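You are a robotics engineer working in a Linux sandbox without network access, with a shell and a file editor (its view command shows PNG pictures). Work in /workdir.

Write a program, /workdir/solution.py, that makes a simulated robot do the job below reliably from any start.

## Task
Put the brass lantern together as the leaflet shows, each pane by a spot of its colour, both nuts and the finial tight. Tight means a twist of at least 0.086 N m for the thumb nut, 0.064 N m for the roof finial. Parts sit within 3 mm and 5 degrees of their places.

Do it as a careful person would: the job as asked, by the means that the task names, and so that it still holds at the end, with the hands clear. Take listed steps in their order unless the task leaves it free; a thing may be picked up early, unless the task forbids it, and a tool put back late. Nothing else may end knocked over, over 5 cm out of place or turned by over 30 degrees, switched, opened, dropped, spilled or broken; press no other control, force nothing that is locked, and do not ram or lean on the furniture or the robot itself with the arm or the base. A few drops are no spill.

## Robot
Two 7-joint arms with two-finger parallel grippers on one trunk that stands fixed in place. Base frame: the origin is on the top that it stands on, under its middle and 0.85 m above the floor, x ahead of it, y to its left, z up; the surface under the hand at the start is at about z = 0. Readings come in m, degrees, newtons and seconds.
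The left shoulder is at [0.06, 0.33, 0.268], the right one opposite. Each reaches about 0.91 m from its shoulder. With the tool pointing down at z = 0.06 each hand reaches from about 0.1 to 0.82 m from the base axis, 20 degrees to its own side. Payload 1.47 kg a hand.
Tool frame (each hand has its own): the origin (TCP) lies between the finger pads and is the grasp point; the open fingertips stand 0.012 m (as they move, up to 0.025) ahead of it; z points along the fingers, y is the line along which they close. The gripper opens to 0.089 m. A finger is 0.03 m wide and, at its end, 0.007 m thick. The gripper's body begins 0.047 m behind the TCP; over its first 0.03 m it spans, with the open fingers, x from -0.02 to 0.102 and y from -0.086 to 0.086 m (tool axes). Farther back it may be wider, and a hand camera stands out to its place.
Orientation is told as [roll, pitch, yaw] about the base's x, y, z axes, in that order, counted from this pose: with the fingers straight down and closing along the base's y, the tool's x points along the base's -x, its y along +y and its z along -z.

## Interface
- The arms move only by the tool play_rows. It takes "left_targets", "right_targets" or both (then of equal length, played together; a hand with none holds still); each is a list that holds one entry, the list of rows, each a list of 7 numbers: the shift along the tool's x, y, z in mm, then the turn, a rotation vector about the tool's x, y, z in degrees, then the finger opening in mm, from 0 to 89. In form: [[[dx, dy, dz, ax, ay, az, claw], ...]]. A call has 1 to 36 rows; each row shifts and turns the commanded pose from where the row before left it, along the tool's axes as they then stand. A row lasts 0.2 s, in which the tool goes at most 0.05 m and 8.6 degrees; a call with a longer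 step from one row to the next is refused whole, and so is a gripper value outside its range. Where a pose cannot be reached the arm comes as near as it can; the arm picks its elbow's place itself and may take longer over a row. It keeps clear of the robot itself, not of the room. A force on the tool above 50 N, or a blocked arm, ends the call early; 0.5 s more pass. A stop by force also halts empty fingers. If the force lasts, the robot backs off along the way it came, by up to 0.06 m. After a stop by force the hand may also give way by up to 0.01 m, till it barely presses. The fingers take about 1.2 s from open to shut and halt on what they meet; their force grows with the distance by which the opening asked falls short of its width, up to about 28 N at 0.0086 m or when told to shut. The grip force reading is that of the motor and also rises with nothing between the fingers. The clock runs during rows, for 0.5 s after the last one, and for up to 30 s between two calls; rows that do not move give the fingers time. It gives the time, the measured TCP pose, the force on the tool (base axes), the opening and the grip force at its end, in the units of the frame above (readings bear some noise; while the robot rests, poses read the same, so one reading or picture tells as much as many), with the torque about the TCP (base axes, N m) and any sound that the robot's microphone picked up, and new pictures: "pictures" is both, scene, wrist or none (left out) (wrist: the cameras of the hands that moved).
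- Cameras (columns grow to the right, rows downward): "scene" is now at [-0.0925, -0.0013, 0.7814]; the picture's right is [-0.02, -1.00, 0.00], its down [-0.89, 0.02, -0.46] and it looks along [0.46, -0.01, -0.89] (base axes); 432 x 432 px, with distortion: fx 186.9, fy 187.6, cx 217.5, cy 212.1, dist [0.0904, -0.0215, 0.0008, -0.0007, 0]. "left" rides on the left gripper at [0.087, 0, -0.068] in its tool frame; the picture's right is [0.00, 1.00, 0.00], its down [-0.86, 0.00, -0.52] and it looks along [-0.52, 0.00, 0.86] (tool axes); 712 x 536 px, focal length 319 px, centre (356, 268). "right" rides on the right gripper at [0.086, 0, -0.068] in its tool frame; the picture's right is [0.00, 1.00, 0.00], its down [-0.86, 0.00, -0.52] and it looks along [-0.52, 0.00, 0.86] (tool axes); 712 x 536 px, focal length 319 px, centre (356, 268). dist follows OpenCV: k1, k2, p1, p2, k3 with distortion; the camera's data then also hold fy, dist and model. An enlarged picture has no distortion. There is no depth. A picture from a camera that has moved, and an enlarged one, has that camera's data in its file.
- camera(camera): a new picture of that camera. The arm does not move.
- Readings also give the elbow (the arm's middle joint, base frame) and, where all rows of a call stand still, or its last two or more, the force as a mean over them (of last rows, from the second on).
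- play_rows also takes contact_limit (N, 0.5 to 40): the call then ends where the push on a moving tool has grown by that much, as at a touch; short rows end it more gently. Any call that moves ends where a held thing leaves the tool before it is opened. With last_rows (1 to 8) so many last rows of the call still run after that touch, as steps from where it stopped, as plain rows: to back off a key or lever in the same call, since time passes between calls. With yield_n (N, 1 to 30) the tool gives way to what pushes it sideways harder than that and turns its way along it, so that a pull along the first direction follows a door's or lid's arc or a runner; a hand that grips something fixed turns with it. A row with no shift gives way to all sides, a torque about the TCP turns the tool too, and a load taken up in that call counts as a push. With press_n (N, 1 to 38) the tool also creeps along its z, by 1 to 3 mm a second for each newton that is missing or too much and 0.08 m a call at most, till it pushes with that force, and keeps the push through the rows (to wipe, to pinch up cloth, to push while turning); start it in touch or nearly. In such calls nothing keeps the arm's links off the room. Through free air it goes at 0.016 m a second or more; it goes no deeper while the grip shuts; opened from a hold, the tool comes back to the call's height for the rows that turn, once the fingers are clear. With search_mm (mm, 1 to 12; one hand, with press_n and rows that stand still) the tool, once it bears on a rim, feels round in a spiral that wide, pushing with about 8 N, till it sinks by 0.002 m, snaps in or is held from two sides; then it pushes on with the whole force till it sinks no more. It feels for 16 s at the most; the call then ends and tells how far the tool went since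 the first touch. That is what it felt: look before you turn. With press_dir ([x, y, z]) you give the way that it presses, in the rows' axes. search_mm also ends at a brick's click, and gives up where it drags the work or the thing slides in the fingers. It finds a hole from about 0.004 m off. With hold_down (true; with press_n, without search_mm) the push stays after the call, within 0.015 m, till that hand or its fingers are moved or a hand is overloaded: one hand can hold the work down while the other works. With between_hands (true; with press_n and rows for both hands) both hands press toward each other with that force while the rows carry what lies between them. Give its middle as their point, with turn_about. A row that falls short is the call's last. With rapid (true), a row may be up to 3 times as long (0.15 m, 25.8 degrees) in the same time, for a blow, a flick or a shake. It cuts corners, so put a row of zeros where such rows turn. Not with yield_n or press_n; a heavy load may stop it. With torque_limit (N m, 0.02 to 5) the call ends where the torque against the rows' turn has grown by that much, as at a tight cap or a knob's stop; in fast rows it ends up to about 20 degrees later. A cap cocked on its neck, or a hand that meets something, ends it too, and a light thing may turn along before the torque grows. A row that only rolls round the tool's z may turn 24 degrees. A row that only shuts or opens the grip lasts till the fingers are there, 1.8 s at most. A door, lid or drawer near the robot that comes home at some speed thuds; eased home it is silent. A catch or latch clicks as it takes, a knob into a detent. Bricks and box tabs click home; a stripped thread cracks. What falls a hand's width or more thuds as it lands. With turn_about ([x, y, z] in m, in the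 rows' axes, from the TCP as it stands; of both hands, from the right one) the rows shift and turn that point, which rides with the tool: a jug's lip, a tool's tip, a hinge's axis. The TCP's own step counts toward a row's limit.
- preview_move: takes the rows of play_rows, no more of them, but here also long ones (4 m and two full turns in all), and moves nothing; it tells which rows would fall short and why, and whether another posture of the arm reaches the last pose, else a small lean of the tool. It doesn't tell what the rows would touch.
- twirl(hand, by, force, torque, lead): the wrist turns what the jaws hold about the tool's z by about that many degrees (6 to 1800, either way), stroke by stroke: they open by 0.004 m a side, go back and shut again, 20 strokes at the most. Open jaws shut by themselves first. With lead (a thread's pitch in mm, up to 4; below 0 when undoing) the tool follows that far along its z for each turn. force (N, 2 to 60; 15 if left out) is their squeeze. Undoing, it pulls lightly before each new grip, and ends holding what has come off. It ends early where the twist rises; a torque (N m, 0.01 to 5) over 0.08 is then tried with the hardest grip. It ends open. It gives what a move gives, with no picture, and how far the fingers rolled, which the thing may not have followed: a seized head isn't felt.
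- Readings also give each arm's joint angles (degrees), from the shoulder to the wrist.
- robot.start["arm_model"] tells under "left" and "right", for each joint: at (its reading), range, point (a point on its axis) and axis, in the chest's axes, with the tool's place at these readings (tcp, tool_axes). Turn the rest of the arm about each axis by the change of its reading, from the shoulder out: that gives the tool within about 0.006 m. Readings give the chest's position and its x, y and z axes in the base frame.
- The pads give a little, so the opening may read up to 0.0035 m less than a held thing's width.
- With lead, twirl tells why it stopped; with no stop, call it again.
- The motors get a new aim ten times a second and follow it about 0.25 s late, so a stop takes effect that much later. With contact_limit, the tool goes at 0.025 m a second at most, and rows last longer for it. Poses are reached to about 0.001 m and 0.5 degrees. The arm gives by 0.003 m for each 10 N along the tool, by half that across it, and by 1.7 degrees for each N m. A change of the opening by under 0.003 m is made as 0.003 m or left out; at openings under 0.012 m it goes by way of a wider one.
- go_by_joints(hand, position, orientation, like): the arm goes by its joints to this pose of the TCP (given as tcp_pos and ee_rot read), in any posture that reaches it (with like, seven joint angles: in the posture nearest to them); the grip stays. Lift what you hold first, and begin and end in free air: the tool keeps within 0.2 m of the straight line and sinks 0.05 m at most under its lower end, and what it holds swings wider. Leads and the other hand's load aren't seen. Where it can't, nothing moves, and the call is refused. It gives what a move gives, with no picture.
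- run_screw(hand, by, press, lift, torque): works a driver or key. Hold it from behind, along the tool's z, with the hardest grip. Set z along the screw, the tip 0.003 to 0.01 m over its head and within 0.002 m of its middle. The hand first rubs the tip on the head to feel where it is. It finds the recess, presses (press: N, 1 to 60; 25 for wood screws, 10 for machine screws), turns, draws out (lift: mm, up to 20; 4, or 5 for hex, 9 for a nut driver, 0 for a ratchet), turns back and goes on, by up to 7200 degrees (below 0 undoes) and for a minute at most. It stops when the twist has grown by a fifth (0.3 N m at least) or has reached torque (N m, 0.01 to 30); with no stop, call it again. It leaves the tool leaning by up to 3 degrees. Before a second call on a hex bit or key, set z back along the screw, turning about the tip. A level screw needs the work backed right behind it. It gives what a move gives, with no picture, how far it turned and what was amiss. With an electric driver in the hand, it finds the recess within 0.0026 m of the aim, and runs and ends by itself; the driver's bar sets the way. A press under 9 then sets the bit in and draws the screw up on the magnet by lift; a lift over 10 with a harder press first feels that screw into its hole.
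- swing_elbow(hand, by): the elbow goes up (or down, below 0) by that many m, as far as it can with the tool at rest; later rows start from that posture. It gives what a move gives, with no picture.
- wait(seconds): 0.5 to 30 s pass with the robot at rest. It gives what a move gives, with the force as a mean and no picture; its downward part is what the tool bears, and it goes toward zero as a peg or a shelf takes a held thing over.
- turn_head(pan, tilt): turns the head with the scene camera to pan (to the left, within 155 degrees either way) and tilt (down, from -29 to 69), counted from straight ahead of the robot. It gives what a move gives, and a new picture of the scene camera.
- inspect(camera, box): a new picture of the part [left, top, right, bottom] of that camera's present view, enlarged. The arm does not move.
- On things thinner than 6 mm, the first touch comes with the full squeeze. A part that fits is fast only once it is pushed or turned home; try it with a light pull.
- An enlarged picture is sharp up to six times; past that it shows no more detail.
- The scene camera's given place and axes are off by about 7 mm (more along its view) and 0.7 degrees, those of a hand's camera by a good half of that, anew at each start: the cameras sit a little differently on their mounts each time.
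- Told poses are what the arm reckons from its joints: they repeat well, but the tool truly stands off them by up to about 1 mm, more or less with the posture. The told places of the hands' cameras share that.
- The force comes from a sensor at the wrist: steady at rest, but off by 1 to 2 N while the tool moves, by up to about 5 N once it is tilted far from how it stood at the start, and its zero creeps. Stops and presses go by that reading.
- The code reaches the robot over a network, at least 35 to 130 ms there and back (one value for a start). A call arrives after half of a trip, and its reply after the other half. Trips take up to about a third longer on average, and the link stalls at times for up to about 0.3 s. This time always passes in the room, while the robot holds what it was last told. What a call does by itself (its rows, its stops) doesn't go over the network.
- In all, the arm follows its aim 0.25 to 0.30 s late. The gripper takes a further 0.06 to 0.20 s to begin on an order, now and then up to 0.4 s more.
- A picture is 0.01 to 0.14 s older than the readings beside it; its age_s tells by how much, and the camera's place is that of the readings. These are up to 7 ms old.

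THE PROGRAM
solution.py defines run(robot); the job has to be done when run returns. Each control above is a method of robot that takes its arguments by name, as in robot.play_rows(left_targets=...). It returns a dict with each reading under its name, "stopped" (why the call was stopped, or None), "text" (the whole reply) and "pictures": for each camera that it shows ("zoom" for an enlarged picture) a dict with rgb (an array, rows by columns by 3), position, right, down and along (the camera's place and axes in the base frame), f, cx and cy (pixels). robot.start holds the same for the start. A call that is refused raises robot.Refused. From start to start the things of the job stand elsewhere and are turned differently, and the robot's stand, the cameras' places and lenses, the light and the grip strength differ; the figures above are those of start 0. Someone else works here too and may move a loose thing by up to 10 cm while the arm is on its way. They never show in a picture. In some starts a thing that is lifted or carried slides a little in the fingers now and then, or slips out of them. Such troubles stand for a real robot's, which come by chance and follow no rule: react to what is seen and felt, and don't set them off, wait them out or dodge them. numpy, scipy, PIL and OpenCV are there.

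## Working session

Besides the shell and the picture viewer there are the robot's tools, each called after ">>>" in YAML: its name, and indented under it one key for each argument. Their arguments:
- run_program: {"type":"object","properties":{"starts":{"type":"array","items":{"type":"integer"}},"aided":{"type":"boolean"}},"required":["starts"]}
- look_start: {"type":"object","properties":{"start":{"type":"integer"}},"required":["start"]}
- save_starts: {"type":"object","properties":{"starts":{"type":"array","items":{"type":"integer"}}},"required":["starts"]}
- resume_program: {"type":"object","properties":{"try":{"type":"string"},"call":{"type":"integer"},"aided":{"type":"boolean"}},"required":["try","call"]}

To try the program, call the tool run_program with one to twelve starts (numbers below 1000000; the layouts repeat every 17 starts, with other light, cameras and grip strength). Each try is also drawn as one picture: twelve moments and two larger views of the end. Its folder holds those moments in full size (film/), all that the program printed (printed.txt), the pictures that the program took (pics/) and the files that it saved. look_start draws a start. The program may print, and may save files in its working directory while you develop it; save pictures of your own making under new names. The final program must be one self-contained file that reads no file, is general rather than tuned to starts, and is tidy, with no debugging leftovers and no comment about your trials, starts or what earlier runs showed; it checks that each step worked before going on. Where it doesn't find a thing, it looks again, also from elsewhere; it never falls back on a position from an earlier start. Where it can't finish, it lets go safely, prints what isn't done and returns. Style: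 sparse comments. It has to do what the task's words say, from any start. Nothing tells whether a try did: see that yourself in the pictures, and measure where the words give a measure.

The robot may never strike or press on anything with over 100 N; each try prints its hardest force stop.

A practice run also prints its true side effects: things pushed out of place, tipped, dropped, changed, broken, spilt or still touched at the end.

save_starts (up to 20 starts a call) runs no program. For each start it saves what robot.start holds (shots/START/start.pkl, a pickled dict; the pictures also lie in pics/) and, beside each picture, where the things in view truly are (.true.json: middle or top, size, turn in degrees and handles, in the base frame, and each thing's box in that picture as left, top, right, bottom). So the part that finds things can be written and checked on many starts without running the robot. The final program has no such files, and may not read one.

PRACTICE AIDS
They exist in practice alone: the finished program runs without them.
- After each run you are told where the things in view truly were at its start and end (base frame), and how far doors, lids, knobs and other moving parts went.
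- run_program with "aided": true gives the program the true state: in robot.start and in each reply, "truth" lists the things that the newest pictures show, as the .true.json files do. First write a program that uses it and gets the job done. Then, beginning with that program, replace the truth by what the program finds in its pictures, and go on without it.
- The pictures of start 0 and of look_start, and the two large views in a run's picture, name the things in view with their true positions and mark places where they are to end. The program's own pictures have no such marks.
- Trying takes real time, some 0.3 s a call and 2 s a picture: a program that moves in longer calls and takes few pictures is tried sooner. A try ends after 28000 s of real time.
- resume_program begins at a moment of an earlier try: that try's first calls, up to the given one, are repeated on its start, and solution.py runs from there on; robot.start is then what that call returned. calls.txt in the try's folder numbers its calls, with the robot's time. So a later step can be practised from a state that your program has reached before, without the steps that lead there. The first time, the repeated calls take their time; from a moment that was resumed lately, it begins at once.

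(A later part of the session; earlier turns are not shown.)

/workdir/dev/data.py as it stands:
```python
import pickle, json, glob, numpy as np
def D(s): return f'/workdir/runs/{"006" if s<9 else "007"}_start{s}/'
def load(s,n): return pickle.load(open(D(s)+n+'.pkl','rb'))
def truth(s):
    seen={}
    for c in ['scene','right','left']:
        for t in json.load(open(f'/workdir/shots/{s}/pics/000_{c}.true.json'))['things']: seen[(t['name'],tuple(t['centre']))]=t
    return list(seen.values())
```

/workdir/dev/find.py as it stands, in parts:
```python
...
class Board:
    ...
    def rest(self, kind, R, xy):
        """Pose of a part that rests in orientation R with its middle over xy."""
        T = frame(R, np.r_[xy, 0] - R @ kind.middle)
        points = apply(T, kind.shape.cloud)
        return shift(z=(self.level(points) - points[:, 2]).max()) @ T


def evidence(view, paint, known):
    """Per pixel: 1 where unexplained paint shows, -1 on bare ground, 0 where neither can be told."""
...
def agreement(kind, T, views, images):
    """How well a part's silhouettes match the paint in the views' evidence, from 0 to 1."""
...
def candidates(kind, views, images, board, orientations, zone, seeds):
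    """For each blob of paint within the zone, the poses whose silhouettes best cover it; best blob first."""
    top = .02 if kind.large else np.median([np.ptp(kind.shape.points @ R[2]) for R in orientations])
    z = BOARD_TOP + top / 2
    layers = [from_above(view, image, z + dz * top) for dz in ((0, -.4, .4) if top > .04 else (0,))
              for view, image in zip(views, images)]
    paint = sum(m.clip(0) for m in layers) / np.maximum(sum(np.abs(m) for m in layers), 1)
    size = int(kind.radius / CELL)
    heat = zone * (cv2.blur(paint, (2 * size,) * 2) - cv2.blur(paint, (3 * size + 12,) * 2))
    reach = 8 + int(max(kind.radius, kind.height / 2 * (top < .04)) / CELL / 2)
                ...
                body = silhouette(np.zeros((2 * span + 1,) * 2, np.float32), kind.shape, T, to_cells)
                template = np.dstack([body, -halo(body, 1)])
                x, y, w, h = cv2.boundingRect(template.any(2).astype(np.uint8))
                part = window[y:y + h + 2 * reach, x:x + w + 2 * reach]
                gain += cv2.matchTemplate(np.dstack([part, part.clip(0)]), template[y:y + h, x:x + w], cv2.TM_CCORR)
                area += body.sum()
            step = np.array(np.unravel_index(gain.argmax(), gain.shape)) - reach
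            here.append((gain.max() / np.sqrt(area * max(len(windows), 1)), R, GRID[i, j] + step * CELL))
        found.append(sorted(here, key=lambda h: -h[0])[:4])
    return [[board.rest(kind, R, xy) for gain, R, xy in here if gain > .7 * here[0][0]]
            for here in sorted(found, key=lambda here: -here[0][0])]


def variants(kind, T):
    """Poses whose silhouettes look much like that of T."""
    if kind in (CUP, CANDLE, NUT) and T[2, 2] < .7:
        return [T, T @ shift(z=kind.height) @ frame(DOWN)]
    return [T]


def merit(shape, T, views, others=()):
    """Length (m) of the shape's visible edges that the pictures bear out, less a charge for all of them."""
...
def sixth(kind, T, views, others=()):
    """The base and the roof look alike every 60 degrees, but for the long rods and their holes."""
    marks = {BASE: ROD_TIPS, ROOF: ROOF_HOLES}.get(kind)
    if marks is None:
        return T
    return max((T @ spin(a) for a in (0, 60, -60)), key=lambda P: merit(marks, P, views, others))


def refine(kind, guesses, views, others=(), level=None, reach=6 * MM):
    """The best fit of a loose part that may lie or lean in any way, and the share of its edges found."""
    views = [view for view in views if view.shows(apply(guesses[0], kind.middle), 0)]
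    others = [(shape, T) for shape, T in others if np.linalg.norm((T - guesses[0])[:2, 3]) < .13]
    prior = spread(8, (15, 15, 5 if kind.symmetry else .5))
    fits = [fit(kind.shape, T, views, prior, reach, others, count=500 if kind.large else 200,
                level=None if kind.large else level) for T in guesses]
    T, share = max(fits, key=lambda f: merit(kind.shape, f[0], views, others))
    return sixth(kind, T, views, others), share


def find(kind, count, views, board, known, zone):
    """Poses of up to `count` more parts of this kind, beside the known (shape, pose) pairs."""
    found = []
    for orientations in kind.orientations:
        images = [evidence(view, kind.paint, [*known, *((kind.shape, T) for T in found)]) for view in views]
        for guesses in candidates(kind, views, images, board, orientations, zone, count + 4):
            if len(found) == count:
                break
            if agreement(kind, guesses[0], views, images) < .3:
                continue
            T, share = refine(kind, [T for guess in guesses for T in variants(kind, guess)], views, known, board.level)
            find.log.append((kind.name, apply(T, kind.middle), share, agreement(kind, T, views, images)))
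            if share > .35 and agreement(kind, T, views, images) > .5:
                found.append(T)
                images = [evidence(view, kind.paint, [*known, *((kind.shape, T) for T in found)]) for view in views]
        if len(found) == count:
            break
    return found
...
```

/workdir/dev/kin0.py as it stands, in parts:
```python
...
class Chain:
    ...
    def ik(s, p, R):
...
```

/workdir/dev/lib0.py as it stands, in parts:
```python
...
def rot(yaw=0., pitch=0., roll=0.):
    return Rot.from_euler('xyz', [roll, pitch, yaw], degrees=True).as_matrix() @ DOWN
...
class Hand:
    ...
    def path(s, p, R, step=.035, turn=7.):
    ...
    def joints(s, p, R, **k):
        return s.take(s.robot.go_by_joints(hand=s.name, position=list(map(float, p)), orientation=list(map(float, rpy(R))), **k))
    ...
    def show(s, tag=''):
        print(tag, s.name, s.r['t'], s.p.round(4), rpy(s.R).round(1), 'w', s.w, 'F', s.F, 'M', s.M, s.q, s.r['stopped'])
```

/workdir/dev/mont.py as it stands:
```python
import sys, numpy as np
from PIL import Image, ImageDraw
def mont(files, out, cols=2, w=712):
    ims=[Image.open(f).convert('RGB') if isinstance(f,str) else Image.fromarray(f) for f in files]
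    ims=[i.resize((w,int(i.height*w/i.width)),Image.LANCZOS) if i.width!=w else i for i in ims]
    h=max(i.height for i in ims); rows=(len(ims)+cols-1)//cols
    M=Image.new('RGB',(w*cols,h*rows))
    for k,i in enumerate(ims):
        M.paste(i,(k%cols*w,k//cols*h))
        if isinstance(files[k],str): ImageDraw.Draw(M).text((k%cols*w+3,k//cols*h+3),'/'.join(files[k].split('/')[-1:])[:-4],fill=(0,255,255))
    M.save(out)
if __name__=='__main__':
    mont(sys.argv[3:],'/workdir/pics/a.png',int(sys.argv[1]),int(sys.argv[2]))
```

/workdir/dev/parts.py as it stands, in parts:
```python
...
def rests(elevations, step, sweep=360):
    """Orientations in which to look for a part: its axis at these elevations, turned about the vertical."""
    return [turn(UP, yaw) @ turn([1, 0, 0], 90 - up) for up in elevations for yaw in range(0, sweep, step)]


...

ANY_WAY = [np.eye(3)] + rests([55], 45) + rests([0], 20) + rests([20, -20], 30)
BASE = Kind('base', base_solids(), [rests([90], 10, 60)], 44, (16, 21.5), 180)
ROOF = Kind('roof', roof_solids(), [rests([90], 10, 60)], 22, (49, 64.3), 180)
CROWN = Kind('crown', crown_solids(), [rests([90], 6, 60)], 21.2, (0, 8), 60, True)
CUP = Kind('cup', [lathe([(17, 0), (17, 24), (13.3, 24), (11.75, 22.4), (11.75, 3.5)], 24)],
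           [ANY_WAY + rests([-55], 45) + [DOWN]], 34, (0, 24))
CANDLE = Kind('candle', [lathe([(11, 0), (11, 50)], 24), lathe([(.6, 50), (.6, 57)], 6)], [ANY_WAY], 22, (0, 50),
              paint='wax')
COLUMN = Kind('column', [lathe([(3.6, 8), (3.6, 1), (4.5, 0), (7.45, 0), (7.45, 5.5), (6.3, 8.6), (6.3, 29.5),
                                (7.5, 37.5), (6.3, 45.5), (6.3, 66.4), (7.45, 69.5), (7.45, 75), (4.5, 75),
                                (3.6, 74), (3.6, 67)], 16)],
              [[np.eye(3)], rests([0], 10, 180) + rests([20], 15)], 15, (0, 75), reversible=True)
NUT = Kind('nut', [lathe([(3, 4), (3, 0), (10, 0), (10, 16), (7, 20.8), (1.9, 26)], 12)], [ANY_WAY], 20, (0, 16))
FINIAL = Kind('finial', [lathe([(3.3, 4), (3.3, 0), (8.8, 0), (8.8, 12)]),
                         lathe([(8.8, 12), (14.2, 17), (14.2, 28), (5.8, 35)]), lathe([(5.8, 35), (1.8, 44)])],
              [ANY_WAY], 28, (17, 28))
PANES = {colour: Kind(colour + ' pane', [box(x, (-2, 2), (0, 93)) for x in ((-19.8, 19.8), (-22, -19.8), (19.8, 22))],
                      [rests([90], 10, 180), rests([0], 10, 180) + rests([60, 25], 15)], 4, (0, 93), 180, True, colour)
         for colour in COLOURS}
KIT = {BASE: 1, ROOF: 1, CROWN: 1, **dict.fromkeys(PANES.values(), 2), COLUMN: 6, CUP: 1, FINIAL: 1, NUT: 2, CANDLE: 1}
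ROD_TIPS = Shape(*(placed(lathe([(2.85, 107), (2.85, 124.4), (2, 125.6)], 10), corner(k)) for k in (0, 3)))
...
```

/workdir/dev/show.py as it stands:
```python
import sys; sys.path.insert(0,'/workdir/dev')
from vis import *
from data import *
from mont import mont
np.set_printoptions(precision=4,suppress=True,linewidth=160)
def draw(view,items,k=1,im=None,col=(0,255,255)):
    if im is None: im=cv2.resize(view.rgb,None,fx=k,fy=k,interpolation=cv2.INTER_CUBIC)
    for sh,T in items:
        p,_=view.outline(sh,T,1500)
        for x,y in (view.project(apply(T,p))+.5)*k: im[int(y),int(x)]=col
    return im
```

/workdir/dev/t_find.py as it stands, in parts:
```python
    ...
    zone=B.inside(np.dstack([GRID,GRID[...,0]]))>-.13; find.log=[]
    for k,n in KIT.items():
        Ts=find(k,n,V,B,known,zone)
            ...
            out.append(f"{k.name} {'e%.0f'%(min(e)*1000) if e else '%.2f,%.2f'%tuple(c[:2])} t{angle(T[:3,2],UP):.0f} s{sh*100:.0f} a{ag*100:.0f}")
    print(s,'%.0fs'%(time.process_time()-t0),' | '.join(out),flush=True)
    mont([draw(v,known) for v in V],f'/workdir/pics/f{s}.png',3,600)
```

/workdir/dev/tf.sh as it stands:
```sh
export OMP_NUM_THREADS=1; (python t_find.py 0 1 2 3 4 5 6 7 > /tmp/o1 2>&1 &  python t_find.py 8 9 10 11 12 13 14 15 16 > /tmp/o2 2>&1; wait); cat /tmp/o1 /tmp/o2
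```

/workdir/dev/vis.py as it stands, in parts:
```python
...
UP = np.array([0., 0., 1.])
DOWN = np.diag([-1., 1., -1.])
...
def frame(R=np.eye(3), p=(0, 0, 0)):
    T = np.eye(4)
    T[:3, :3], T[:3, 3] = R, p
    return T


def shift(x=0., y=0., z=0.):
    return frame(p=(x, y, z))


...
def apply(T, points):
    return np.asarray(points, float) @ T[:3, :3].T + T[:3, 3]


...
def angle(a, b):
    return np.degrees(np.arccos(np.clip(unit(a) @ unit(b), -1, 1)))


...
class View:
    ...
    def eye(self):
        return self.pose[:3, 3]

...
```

View /workdir/pics/a.png

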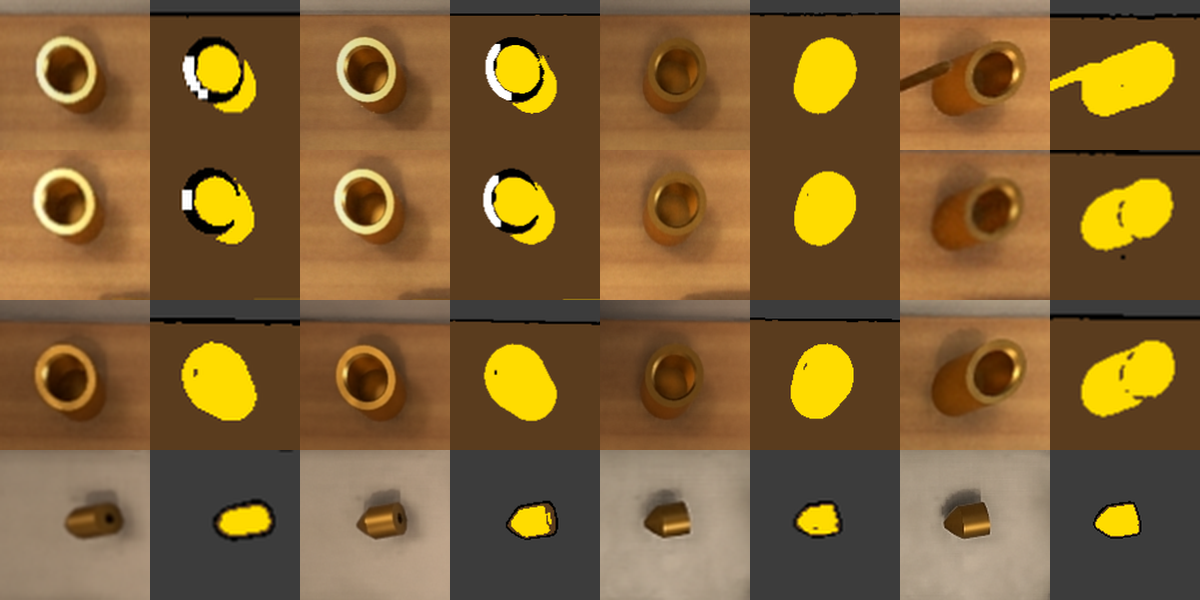

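View /workdir/pics/f2.png

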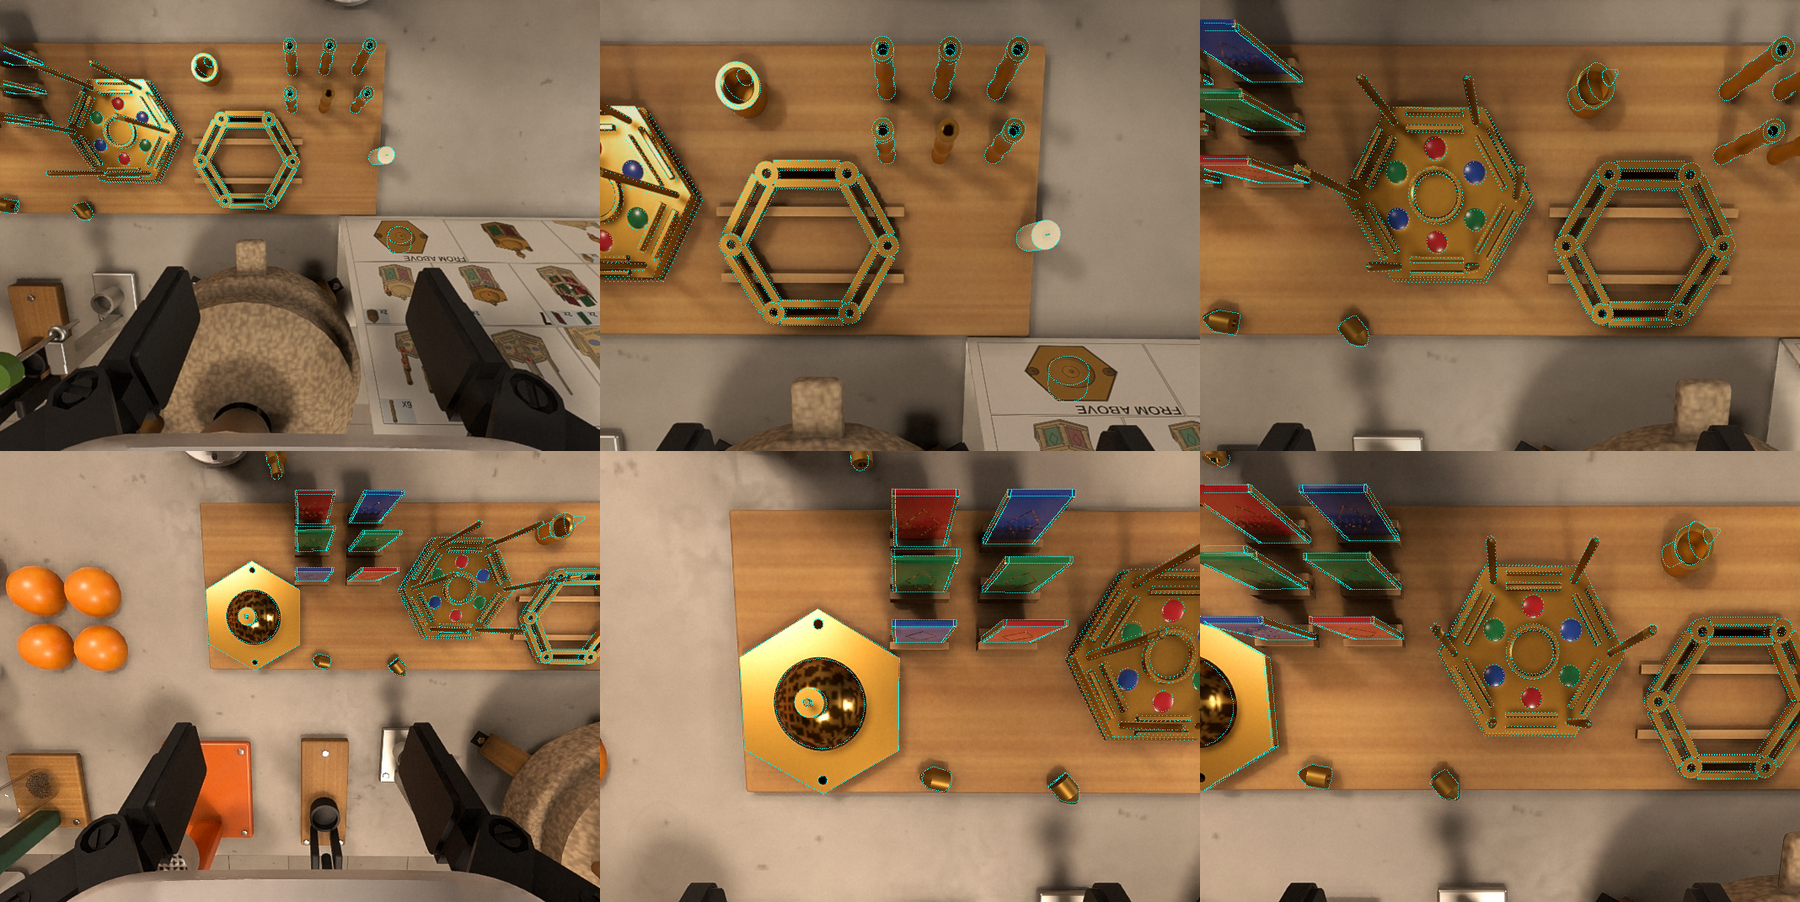

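```bash
cd /workdir/dev && python - <<'E'
s=open('find.py').read()
a=s.index("        found.append(sorted(here, key"); b=s.index("def variants(")
s=s[:a]+'''        here.sort(key=lambda h: -h[0])
        best = {round(abs(R[2, 2]), 1): (gain, R, xy) for gain, R, xy in here[::-1] if gain > .6 * here[0][0] > 0}
        found.append([board.rest(kind, R, xy) for _, R, xy in sorted(best.values(), key=lambda h: -h[0])])
    return [guesses for guesses in found if guesses]


'''+s[b:]
s=s.replace('"""For each blob of paint within the zone, the poses whose silhouettes best cover it; best blob first."""','"""For each blob of paint within the zone, the poses whose silhouettes best cover it, one for each slope."""')
s=s.replace("""    if kind in (CUP, CANDLE, NUT) and T[2, 2] < .7:
        return [T, T @ shift(z=kind.height) @ frame(DOWN)]""","""    if kind in (CUP, CANDLE, NUT) and T[2, 2] < .9:
        return [T, T @ shift(z=kind.height) @ frame(DOWN)]""")
s=s.replace("""    T, share = max(fits, key=lambda f: merit(kind.shape, f[0], views, others))
    return sixth(kind, T, views, others), share""","""    T, share = max(fits, key=lambda f: merit(kind.shape, f[0], views, others))
    return sixth(kind, T, views, others), share""")
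a=s.index("def find(")
s=s[:a]+'''def find(wanted, views, board, known, zone):
    """(kind, pose) pairs for as many of the wanted kinds as can be told, beside the known (shape, pose) pairs."""
    wanted, known, found = list(wanted), list(known), []
    for kinds, tier in (([BASE], 0), ([ROOF], 0), ([CROWN], 0), (SMALL, 0), (SMALL, -1)):
        fits = []
        for kind in (kind for kind in kinds if kind in wanted):
            images = [evidence(view, kind.paint, known) for view in views]
            for guesses in candidates(kind, views, images, board, kind.orientations[tier], zone, wanted.count(kind) + 3):
                if agreement(kind, guesses[0], views, images) > .4:
                    guesses = [T for guess in guesses for T in variants(kind, guess)]
                    T, share = refine(kind, guesses, views, known, board.level)
                    fits.append((share * agreement(kind, T, views, images), share, kind, T))
        for _, share, kind, T in sorted(fits, key=lambda f: -f[0]):
            if kind in wanted:
                match = agreement(kind, T, views, [evidence(view, kind.paint, known) for view in views])
                find.log.append((kind.name, apply(T, kind.middle), share, match))
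                if match > .45 and share * match > .25:
                    wanted.remove(kind)
                    known.append((kind.shape, T))
                    found.append((kind, T))
    return found
find.log=[]
'''
open('find.py','w').write(s)
s=open('parts.py').read()
s=s.replace("KIT = {BASE: 1, ROOF: 1, CROWN: 1, **dict.fromkeys(PANES.values(), 2), COLUMN: 6, CUP: 1, FINIAL: 1, NUT: 2, CANDLE: 1}","SMALL = [*PANES.values(), COLUMN, CUP, FINIAL, NUT, CANDLE]\nKIT = [BASE, ROOF, CROWN, *SMALL, *PANES.values(), *[COLUMN] * 5, NUT]")
s=s.replace("[ANY_WAY + rests([-55], 45) + [DOWN]], 34","[ANY_WAY], 34")
s=s.replace("ANY_WAY = [np.eye(3)] + rests([55], 45) + rests([0], 20) + rests([20, -20], 30)","ANY_WAY = [np.eye(3)] + rests([55], 45) + rests([0], 15) + rests([25, -25], 30)")
open('parts.py','w').write(s)
s=open('t_find.py').read()
a=s.index("    for k,n in KIT.items():"); b=s.index("    print(s,'%")
s=s[:a]+'''    F=find(KIT,V,B,[],zone)
    for k in set(KIT):
        if sum(f[0] is k for f in F)<KIT.count(k): out.append(k.name+' MISSING '+str([(c.round(2).tolist(),round(float(a),2),round(float(b),2)) for nm,c,a,b in find.log if nm==k.name and b>.1][-3:]))
    for k,T in F:
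            known.append((k.shape,T)); c=apply(T,k.middle); sh,ag=[(a,b) for nm,cc,a,b in find.log if (cc==c).all()][0]
            e=[np.linalg.norm((c-t['centre'])[:2]) for t in tr if k.name in t['name'] and not (k is CANDLE and 'cup' in t['name'])]
            if e and min(e)<.004 and sh*ag>.3 and T[2,2]>.99 or k is ROOF and ag>.7 or k in(NUT,FINIAL) and abs(T[2,2])<.15 and sh*ag>.4: continue
            out.append(f"{k.name} {'e%.0f'%(min(e)*1000) if e else '%.2f,%.2f'%tuple(c[:2])} t{angle(T[:3,2],UP):.0f} s{sh*100:.0f} a{ag*100:.0f}")
'''+s[b:]
open('t_find.py','w').write(s)
E
bash tf.sh
```

```text
0 11s nut 0.40,0.01 t98 s48 a79 | red pane e3 t1 s51 a59
1 13s finial MISSING [([0.44, 0.31, 0.02], 0.28, 0.6), ([0.4, -0.6, 0.02], 0.26, 0.57), ([0.45, 0.3, 0.01], 0.22, 0.53)]
2 13s red pane MISSING [([0.2, -0.19, 0.05], 0.6, 0.76)] | nut 0.41,-0.06 t75 s66 a84
3 13s candle e0 t89 s75 a93 | cup e2 t35 s60 a86
4 13s cup e0 t30 s62 a83
5 14s red pane MISSING [([0.2, -0.19, 0.05], 0.6, 0.78)]
6 13s candle e2 t89 s75 a91
7 14s red pane MISSING [([0.2, -0.19, 0.06], 0.52, 0.78)]
8 10s red pane e1 t3 s50 a53
9 12s cup e1 t86 s61 a65
10 14s red pane MISSING [([0.2, -0.2, 0.06], 0.57, 0.86)] | finial 0.21,-0.28 t91 s44 a85
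11 11s base e1 t8 s55 a81 | finial 0.13,-0.23 t87 s53 a73 | red pane e0 t2 s50 a58 | green pane e1 t0 s47 a60
12 13s red pane MISSING [([0.2, -0.3, 0.06], 0.61, 0.72)] | nut 0.43,-0.25 t75 s68 a74 | green pane e1 t1 s50 a58
13 18s candle e2 t89 s65 a93
14 12s 
15 11s green pane e1 t1 s37 a73
16 13s 
```

```bash
cd /workdir/dev && sed -i 's/red=(r - g > .45) \& (gold < -.2)/red=(r - g > .4) \& (gold < 0)/; s/if agreement(kind, guesses\[0\], views, images) > .4:/if agreement(kind, guesses[0], views, images) > .3:/' find.py && bash tf.sh
```

```text
0 13s nut 0.40,0.01 t98 s48 a79
1 13s finial MISSING [([0.44, 0.31, 0.02], 0.28, 0.6), ([0.4, -0.6, 0.02], 0.26, 0.57), ([0.45, 0.3, 0.01], 0.22, 0.53)]
2 12s nut 0.41,-0.06 t75 s66 a84
3 13s candle e0 t89 s75 a93 | cup e2 t35 s60 a86
4 11s cup e0 t30 s62 a83
5 12s 
6 12s candle e2 t89 s75 a91
7 11s green pane e3 t0 s52 a56
8 12s 
9 11s cup e1 t86 s61 a65
10 13s finial 0.21,-0.28 t91 s44 a85
11 13s base e1 t8 s55 a81 | finial 0.13,-0.23 t87 s53 a73 | green pane e1 t0 s47 a60
12 10s nut 0.43,-0.25 t75 s68 a74 | green pane e1 t1 s50 a58
13 10s candle e2 t89 s65 a93
14 10s 
15 11s green pane e1 t1 s37 a73
16 12s 
```

View /workdir/pics/f1.png

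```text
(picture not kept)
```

```bash
cd /workdir && python - <<'E'
import pickle,numpy as np
s=pickle.load(open('shots/0/start.pkl','rb'))
print([k for k in s]); m=s['arm_model']['left']
for k,v in m.items(): print(k,np.round(v,4).tolist() if not isinstance(v,str) else v)
print(s['arm_model']['right']['range'])
print({k:v for k,v in s['pictures']['left'].items() if k!='rgb'})
E
cat > solution.py <<'E'
import sys,time; sys.path.insert(0,'/workdir/dev')
from kin0 import *
def run(robot):
    L,Rr=Hand(robot,'left'),Hand(robot,'right')
    def go(H,p,R):
        q,e=H.ch.ik(np.array(p),R)
        H.joints(p,R,like=list(map(float,q)))
    for H in (L,Rr): H.ch=Chain(robot.start,H.name)
    for H in (Rr,L): go(H,[.33,H.ch.side*.38,.33],rot(H.ch.side*30))
    go(L,[.3,.1,.3],rot(0)); L.show('go')
    Z=[0]*6+[89]
    for name,rows,k in [('down',[[0,0,35,0,0,0,89]]*3,{}),('still',[Z],{}),('still',[Z],{}),('x+.5',[[.5,0,0,0,0,0,89]],{}),('y+.3',[[0,.3,0,0,0,0,89]],{}),
        ('y+40',[[0,40,0,0,0,0,89]],{}),('y+1',[[0,1,0,0,0,0,89]],{}),('y-41',[[0,-41,0,0,0,0,89],Z,Z],{}),('down guarded',[[0,0,5,0,0,0,89]]*4,dict(contact_limit=3)),('still',[Z,Z],{}),
        ('up',[[0,0,-45,0,0,0,89]]*2,{}),('turn',[[0,0,0,0,0,-24,89]]*4,{}),('still',[Z,Z],{}),('w40',[[0]*6+[40]],{}),('w14',[[0]*6+[14]],{}),('w8',[[0]*6+[8]],{}),('w0',[[0]*6+[0]],{}),('w30',[[0,0,10,0,0,0,30]]*2,{})]:
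        r=L.rows(rows,**k); print(name,r['t'],L.p,r['left_ee_rot'],L.w,r['left_gripper_force'],L.F,L.M)
    print(r['text'])
    print(robot.preview_move(left_targets=[[[0,0,-600,0,0,0,30]]]))
    r=robot.wait(seconds=.5); print(r['text'])
E
```

```text
['stopped', 'text', 't', 'left_tcp_pos', 'left_ee_rot', 'left_ft_force', 'left_moment', 'left_width', 'left_gripper_force', 'left_joint angles', 'left_elbow', 'right_tcp_pos', 'right_ee_rot', 'right_ft_force', 'right_moment', 'right_width', 'right_gripper_force', 'right_joint angles', 'right_elbow', 'chest position', 'chest axes', 'head pan, tilt', 'pictures', 'arm_model']
at [38.97, -13.27, -13.96, 125.93, -3.34, 66.97, -153.33]
range [[-175.0, 175.0], [-116.0, 118.0], [-175.0, 175.0], [-3.0, 181.0], [-175.0, 175.0], [-95.0, 178.0], [-175.0, 175.0]]
point [[0.06, 0.33, 0.0], [0.06, 0.33, 0.0], [0.0077, 0.3723, 0.2852], [0.0542, 0.351, 0.2969], [0.3649, 0.1998, 0.2343], [0.3649, 0.1998, 0.2343], [0.4328, 0.1655, 0.1373]]
axis [[0.0, 0.0, -1.0], [0.6289, 0.7775, 0.0], [0.1784, -0.1444, -0.9733], [0.4278, 0.9022, -0.0554], [-0.8222, 0.4139, 0.3907], [0.4489, 0.8936, -0.0018], [0.0004, 0.0018, 1.0]]Traceback (most recent call last):
  File "<stdin>", line 4, in <module>
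    return _wrapfunc(a, 'round', decimals=decimals, out=out)
    return _wrapit(obj, method, *args, **kwds)
    result = getattr(arr, method)(*args, **kwds)
numpy._core._exceptions._UFuncOutputCastingError: Cannot cast ufunc 'multiply' output from dtype('float64') to dtype('bool') with casting rule 'same_kind'
```

>>> run_program:
  starts: [0]

```text
start 0: the program ran to its end; ended at 25 s after 23 calls; force stops 0; side effects: none; picture: runs/009_start0/film.png
truly, at the start (base frame, m): lantern base middle [0.292, 0.015, 0.075], turned -90.0 degrees; candle cup middle [0.212, 0.14, 0.024], turned -90.0 degrees; short candle middle [0.362, 0.338, 0.037], turned 38.0 degrees; lantern column middle [0.207, 0.345, 0.05], turned -90.0 degrees; lantern column middle [0.207, 0.3, 0.05], turned -90.0 degrees; lantern column middle [0.207, 0.255, 0.05], turned -90.0 degrees; lantern column middle [0.257, 0.345, 0.05], turned -90.0 degrees; lantern column middle [0.257, 0.3, 0.05], turned -90.0 degrees; lantern column middle [0.257, 0.255, 0.05], turned -90.0 degrees; slotted crown middle [0.332, 0.19, 0.024], turned -90.0 degrees; red pane middle [0.198, -0.195, 0.059], turned -90.0 degrees; green pane middle [0.238, -0.12, 0.059], turned -90.0 degrees; blue pane middle [0.278, -0.195, 0.059], turned -90.0 degrees; red pane middle [0.278, -0.12, 0.059], turned -90.0 degrees; green pane middle [0.238, -0.195, 0.059], turned -90.0 degrees; blue pane middle [0.198, -0.12, 0.059], turned -90.0 degrees
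truly, at the end (base frame, m): lantern base middle [0.292, 0.015, 0.075], turned -90.0 degrees; candle cup middle [0.212, 0.14, 0.024], turned -90.0 degrees; short candle middle [0.362, 0.338, 0.037], turned 38.0 degrees; lantern column middle [0.207, 0.345, 0.05], turned -90.0 degrees; lantern column middle [0.207, 0.3, 0.05], turned -90.0 degrees; lantern column middle [0.207, 0.255, 0.05], turned -90.0 degrees; lantern column middle [0.257, 0.345, 0.05], turned -90.0 degrees; lantern column middle [0.257, 0.3, 0.05], turned -90.0 degrees; lantern column middle [0.257, 0.255, 0.05], turned -90.0 degrees; slotted crown middle [0.332, 0.19, 0.024], turned -90.0 degrees; red pane middle [0.198, -0.195, 0.059], turned -90.0 degrees; green pane middle [0.238, -0.12, 0.059], turned -90.0 degrees; blue pane middle [0.278, -0.195, 0.059], turned -90.0 degrees; red pane middle [0.278, -0.12, 0.059], turned -90.0 degrees; green pane middle [0.238, -0.195, 0.059], turned -90.0 degrees; blue pane middle [0.198, -0.12, 0.059], turned -90.0 degrees
6  0. ] [ 0.09 -0.04  0.01]
still 18.6 [0.2997 0.0999 0.2645] [0.2, 0.0, 95.9] 0.0888 0.0 [-0.1 -0.4 -0.1] [ 0.06 -0.02  0.  ]
w40 20.1 [0.2998 0.0999 0.2645] [0.2, 0.0, 95.9] 0.0396 0.1 [-0.1 -0.4 -0.1] [ 0.06 -0.02  0.01]
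w14 21.3 [0.2998 0.0999 0.2645] [0.2, 0.0, 95.9] 0.0137 0.1 [-0.1 -0.4 -0.1] [ 0.06 -0.02  0.01]
w8 22.3 [0.2998 0.0999 0.2645] [0.2, 0.0, 95.9] 0.0067 0.0 [-0.1 -0.5 -0.2] [ 0.07 -0.01  0.01]
w0 23.3 [0.2998 0.0999 0.2645] [0.2, 0.0, 95.9] 0.0 22.9 [-0.1 -0.6 -0.1] [ 0.1  -0.01  0.  ]
w30 24.3 [0.2995 0.1003 0.245 ] [0.2, -0.1, 95.9] 0.03 0.1 [-0.3 -0.5  0.3] [ 0.08 -0.06  0.  ]
t: 24.3
left_tcp_pos: [0.2995, 0.1003, 0.245]
left_ee_rot: [0.2, -0.1, 95.9]
left_ft_force: [-0.3, -0.5, 0.3]
left_moment: [0.08, -0.06, 0.0]
left_width: 0.03
left_gripper_force: 0.1
left_joint angles: [26.1, -28.7, 15.2, 140.1, 7.9, 68.2, -47.6]
left_elbow: [-0.0321, 0.36, 0.5492]
right_tcp_pos: [0.3298, -0.38, 0.3304]
right_ee_rot: [-0.1, 0.2, -30.0]
right_ft_force: [0.1, 0.0, 0.0]
right_moment: [-0.02, 0.02, 0.0]
right_width: 0.0888
right_gripper_force: 0.1
right_joint angles: [-7.6, -40.0, -1.9, 134.4, -1.3, 85.9, -158.9]
right_elbow: [-0.087, -0.3119, 0.5259]
left joints allow a turn about the tool's z of: [140.0, -260.0]
chest position: [-0.0, -0.0001, 0.2682]
chest axes: [[1.0, 0.0, 0.0], [0.0, 1.0, 0.0], [0.0, 0.0, 1.0]]
head pan, tilt: [-1.0, 62.5]
{'stopped': None, 'text': 'left hand would fall short: row 1 (row 1: the arm is stretched; short by 0.228 m and 0.0 degrees; no clear posture reaches the last pose from here)', 'left hand would fall short': 'row 1 (row 1: the arm is stretched; short by 0.228 m and 0.0 degrees; no clear posture reaches the last pose from here)', 'pictures': {}}
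t: 25.4
left_tcp_pos: [0.2996, 0.1004, 0.2453]
left_ee_rot: [0.2, 0.0, 95.9]
left_ft_force: [0.0, -0.3, 0.2]
left_mean force: [-0.16, -0.34, 0.2]
left_moment: [0.03, -0.02, 0.0]
left_width: 0.03
left_gripper_force: 0.1
left_joint angles: [26.1, -28.7, 15.2, 140.1, 7.9, 68.2, -47.6]
left_elbow: [-0.033, 0.3602, 0.5491]
right_tcp_pos: [0.3298, -0.38, 0.3304]
right_ee_rot: [-0.1, 0.2, -30.0]
right_ft_force: [0.0, 0.0, 0.0]
right_mean force: [0.04, -0.03, -0.07]
right_moment: [-0.03, 0.0, 0.0]
right_width: 0.0888
right_gripper_force: 0.1
right_joint angles: [-7.6, -40.0, -1.9, 134.4, -1.3, 85.9, -158.9]
right_elbow: [-0.087, -0.3119, 0.5259]
chest position: [-0.0, -0.0001, 0.2682]
chest axes: [[1.0, 0.0, 0.0], [0.0, 1.0, 0.0], [0.0, 0.0, 1.0]]
head pan, tilt: [-1.0, 62.5]
```

```bash
cd /workdir && head -14 runs/009_start0/printed.txt; python - <<'E'
import pickle,numpy as np
s=pickle.load(open('shots/0/start.pkl','rb'))
m=s['arm_model']['left']; print({k:v for k,v in m.items() if k not in('at','range','point','axis')})
m=s['arm_model']['right']; print(m['range'],m['axis'],m['at'])
print({k:v for k,v in s['pictures']['left'].items() if k!='rgb'})
E
```

```text
go left 5.9 [0.2991 0.0994 0.3001] [ 0.   0.  -0.2] w 0.0888 F [-0.3 -0.1 -0.2] M [ 0.02 -0.04  0.  ] [44.2, -28.8, -0.2, 132.0, -0.1, 76.7, -136.1] None
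down 7.1 [0.3002 0.0998 0.1949] [0.0, 0.1, 0.0] 0.0888 0.1 [ 0.  -0.4 -0.1] [ 0.07 -0.01  0.  ]
still 7.9 [0.3001 0.0999 0.195 ] [-0.1, 0.0, 0.0] 0.0888 0.0 [ 0.  -0.3  0.1] [ 0.05 -0.01  0.  ]
still 8.7 [0.3002 0.0999 0.195 ] [-0.1, 0.0, 0.0] 0.0888 0.1 [ 0.  -0.2  0.1] [0.03 0.   0.  ]
x+.5 9.4 [0.3001 0.0999 0.195 ] [0.0, 0.0, 0.0] 0.0888 0.0 [ 0.1 -0.1  0.2] [0.02 0.01 0.  ]
y+.3 10.2 [0.3001 0.0999 0.195 ] [0.0, 0.0, 0.0] 0.0888 0.1 [ 0.1 -0.3 -0.1] [0.06 0.01 0.  ]
y+40 11.0 [0.2993 0.1404 0.1943] [-0.2, -0.1, 0.0] 0.0888 0.0 [-0.1 -0.3  0. ] [ 0.04 -0.01  0.01]
y+1 11.7 [0.2995 0.1413 0.1955] [-0.1, 0.0, 0.0] 0.0888 0.1 [-0.1 -0.5  0.1] [ 0.07 -0.02 -0.01]
y-41 12.9 [0.2995 0.1003 0.195 ] [0.0, 0.0, 0.0] 0.0888 0.0 [ 0.  -0.4 -0.1] [ 0.07 -0.02 -0.01]
down guarded 14.3 [0.2994 0.1001 0.1747] [0.0, 0.1, 0.0] 0.0888 0.0 [-0.3 -0.3  0.1] [ 0.04 -0.04  0.  ]
still 15.2 [0.2996 0.0998 0.1753] [-0.1, 0.0, 0.0] 0.0888 0.0 [-0.3 -0.3  0.2] [ 0.05 -0.04  0.  ]
up 16.2 [0.2994 0.1002 0.2642] [-0.2, -0.1, -0.1] 0.0888 0.1 [ 0.3  0.1 -0.2] [-0.01  0.04  0.  ]
turn 17.6 [0.2998 0.0998 0.2647] [0.2, 0.0, 96.2] 0.0888 0.0 [-0.3 -0.6  0. ] [ 0.09 -0.04  0.01]
still 18.6 [0.2997 0.0999 0.2645] [0.2, 0.0, 95.9] 0.0888 0.0 [-0.1 -0.4 -0.1] [ 0.06 -0.02  0.  ]
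{'slides': [False, False, False, False, False, False, False], 'tcp': [0.4328, 0.1652, -0.0125], 'tool_axes': [[-1.0, 0.0001, 0.0004], [0.0001, 1.0, -0.0018], [-0.0004, -0.0018, -1.0]]}
[[-175.0, 175.0], [-116.0, 118.0], [-175.0, 175.0], [-3.0, 181.0], [-175.0, 175.0], [-95.0, 178.0], [-175.0, 175.0]] [[0.0, 0.0, 1.0], [-0.7814, 0.624, 0.0], [-0.1941, -0.2431, 0.9504], [-0.6173, 0.7832, 0.0742], [0.7511, 0.6148, -0.2405], [-0.6334, 0.7738, 0.0002], [-0.0005, -0.0001, -1.0]] [51.39, -18.13, -13.8, 121.59, -4.37, 76.11, -140.68]
{'position': array([0.3461, 0.1662, 0.3233]), 'right': array([ 0.0011,  1.    , -0.0017]), 'down': array([ 0.8563, -0.    ,  0.5165]), 'along': array([ 0.5165, -0.002 , -0.8563]), 'f': 318.6, 'cx': 356.0, 'cy': 268.0, 'age_s': 0.127}
```

```bash
cd /workdir
cd dev && python - <<'E'
from show import *
ims=[load(s,h+'_wide')['rgb'] for s,h in ((0,'left'),(0,'right'),(3,'right'),(12,'left'))]
mont(ims,'/workdir/pics/a.png',2,712)
E
python - <<'E'
import json,glob
seen={}
for f in glob.glob('/workdir/shots/*/pics/*.true.json'):
    for t in json.load(open(f))['things']: seen.setdefault(t['name'],[]).append((t['centre'],t['size']))
for k,v in seen.items(): print(k,len(v),v[0])
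E
```

```text
lantern base 51 ([0.292, 0.065, 0.075], [0.162, 0.14, 0.126])
candle cup 51 ([0.16, 0.195, 0.019], [0.034, 0.034, 0.024])
short candle 51 ([0.217, 0.468, 0.011], [0.022, 0.022, 0.05])
lantern column 306 ([0.207, 0.395, 0.05], [0.015, 0.015, 0.075])
slotted crown 51 ([0.332, 0.24, 0.024], [0.151, 0.135, 0.008])
red pane 102 ([0.198, -0.145, 0.059], [0.044, 0.004, 0.093])
green pane 102 ([0.238, -0.07, 0.059], [0.044, 0.004, 0.093])
blue pane 102 ([0.278, -0.145, 0.059], [0.044, 0.004, 0.093])
```

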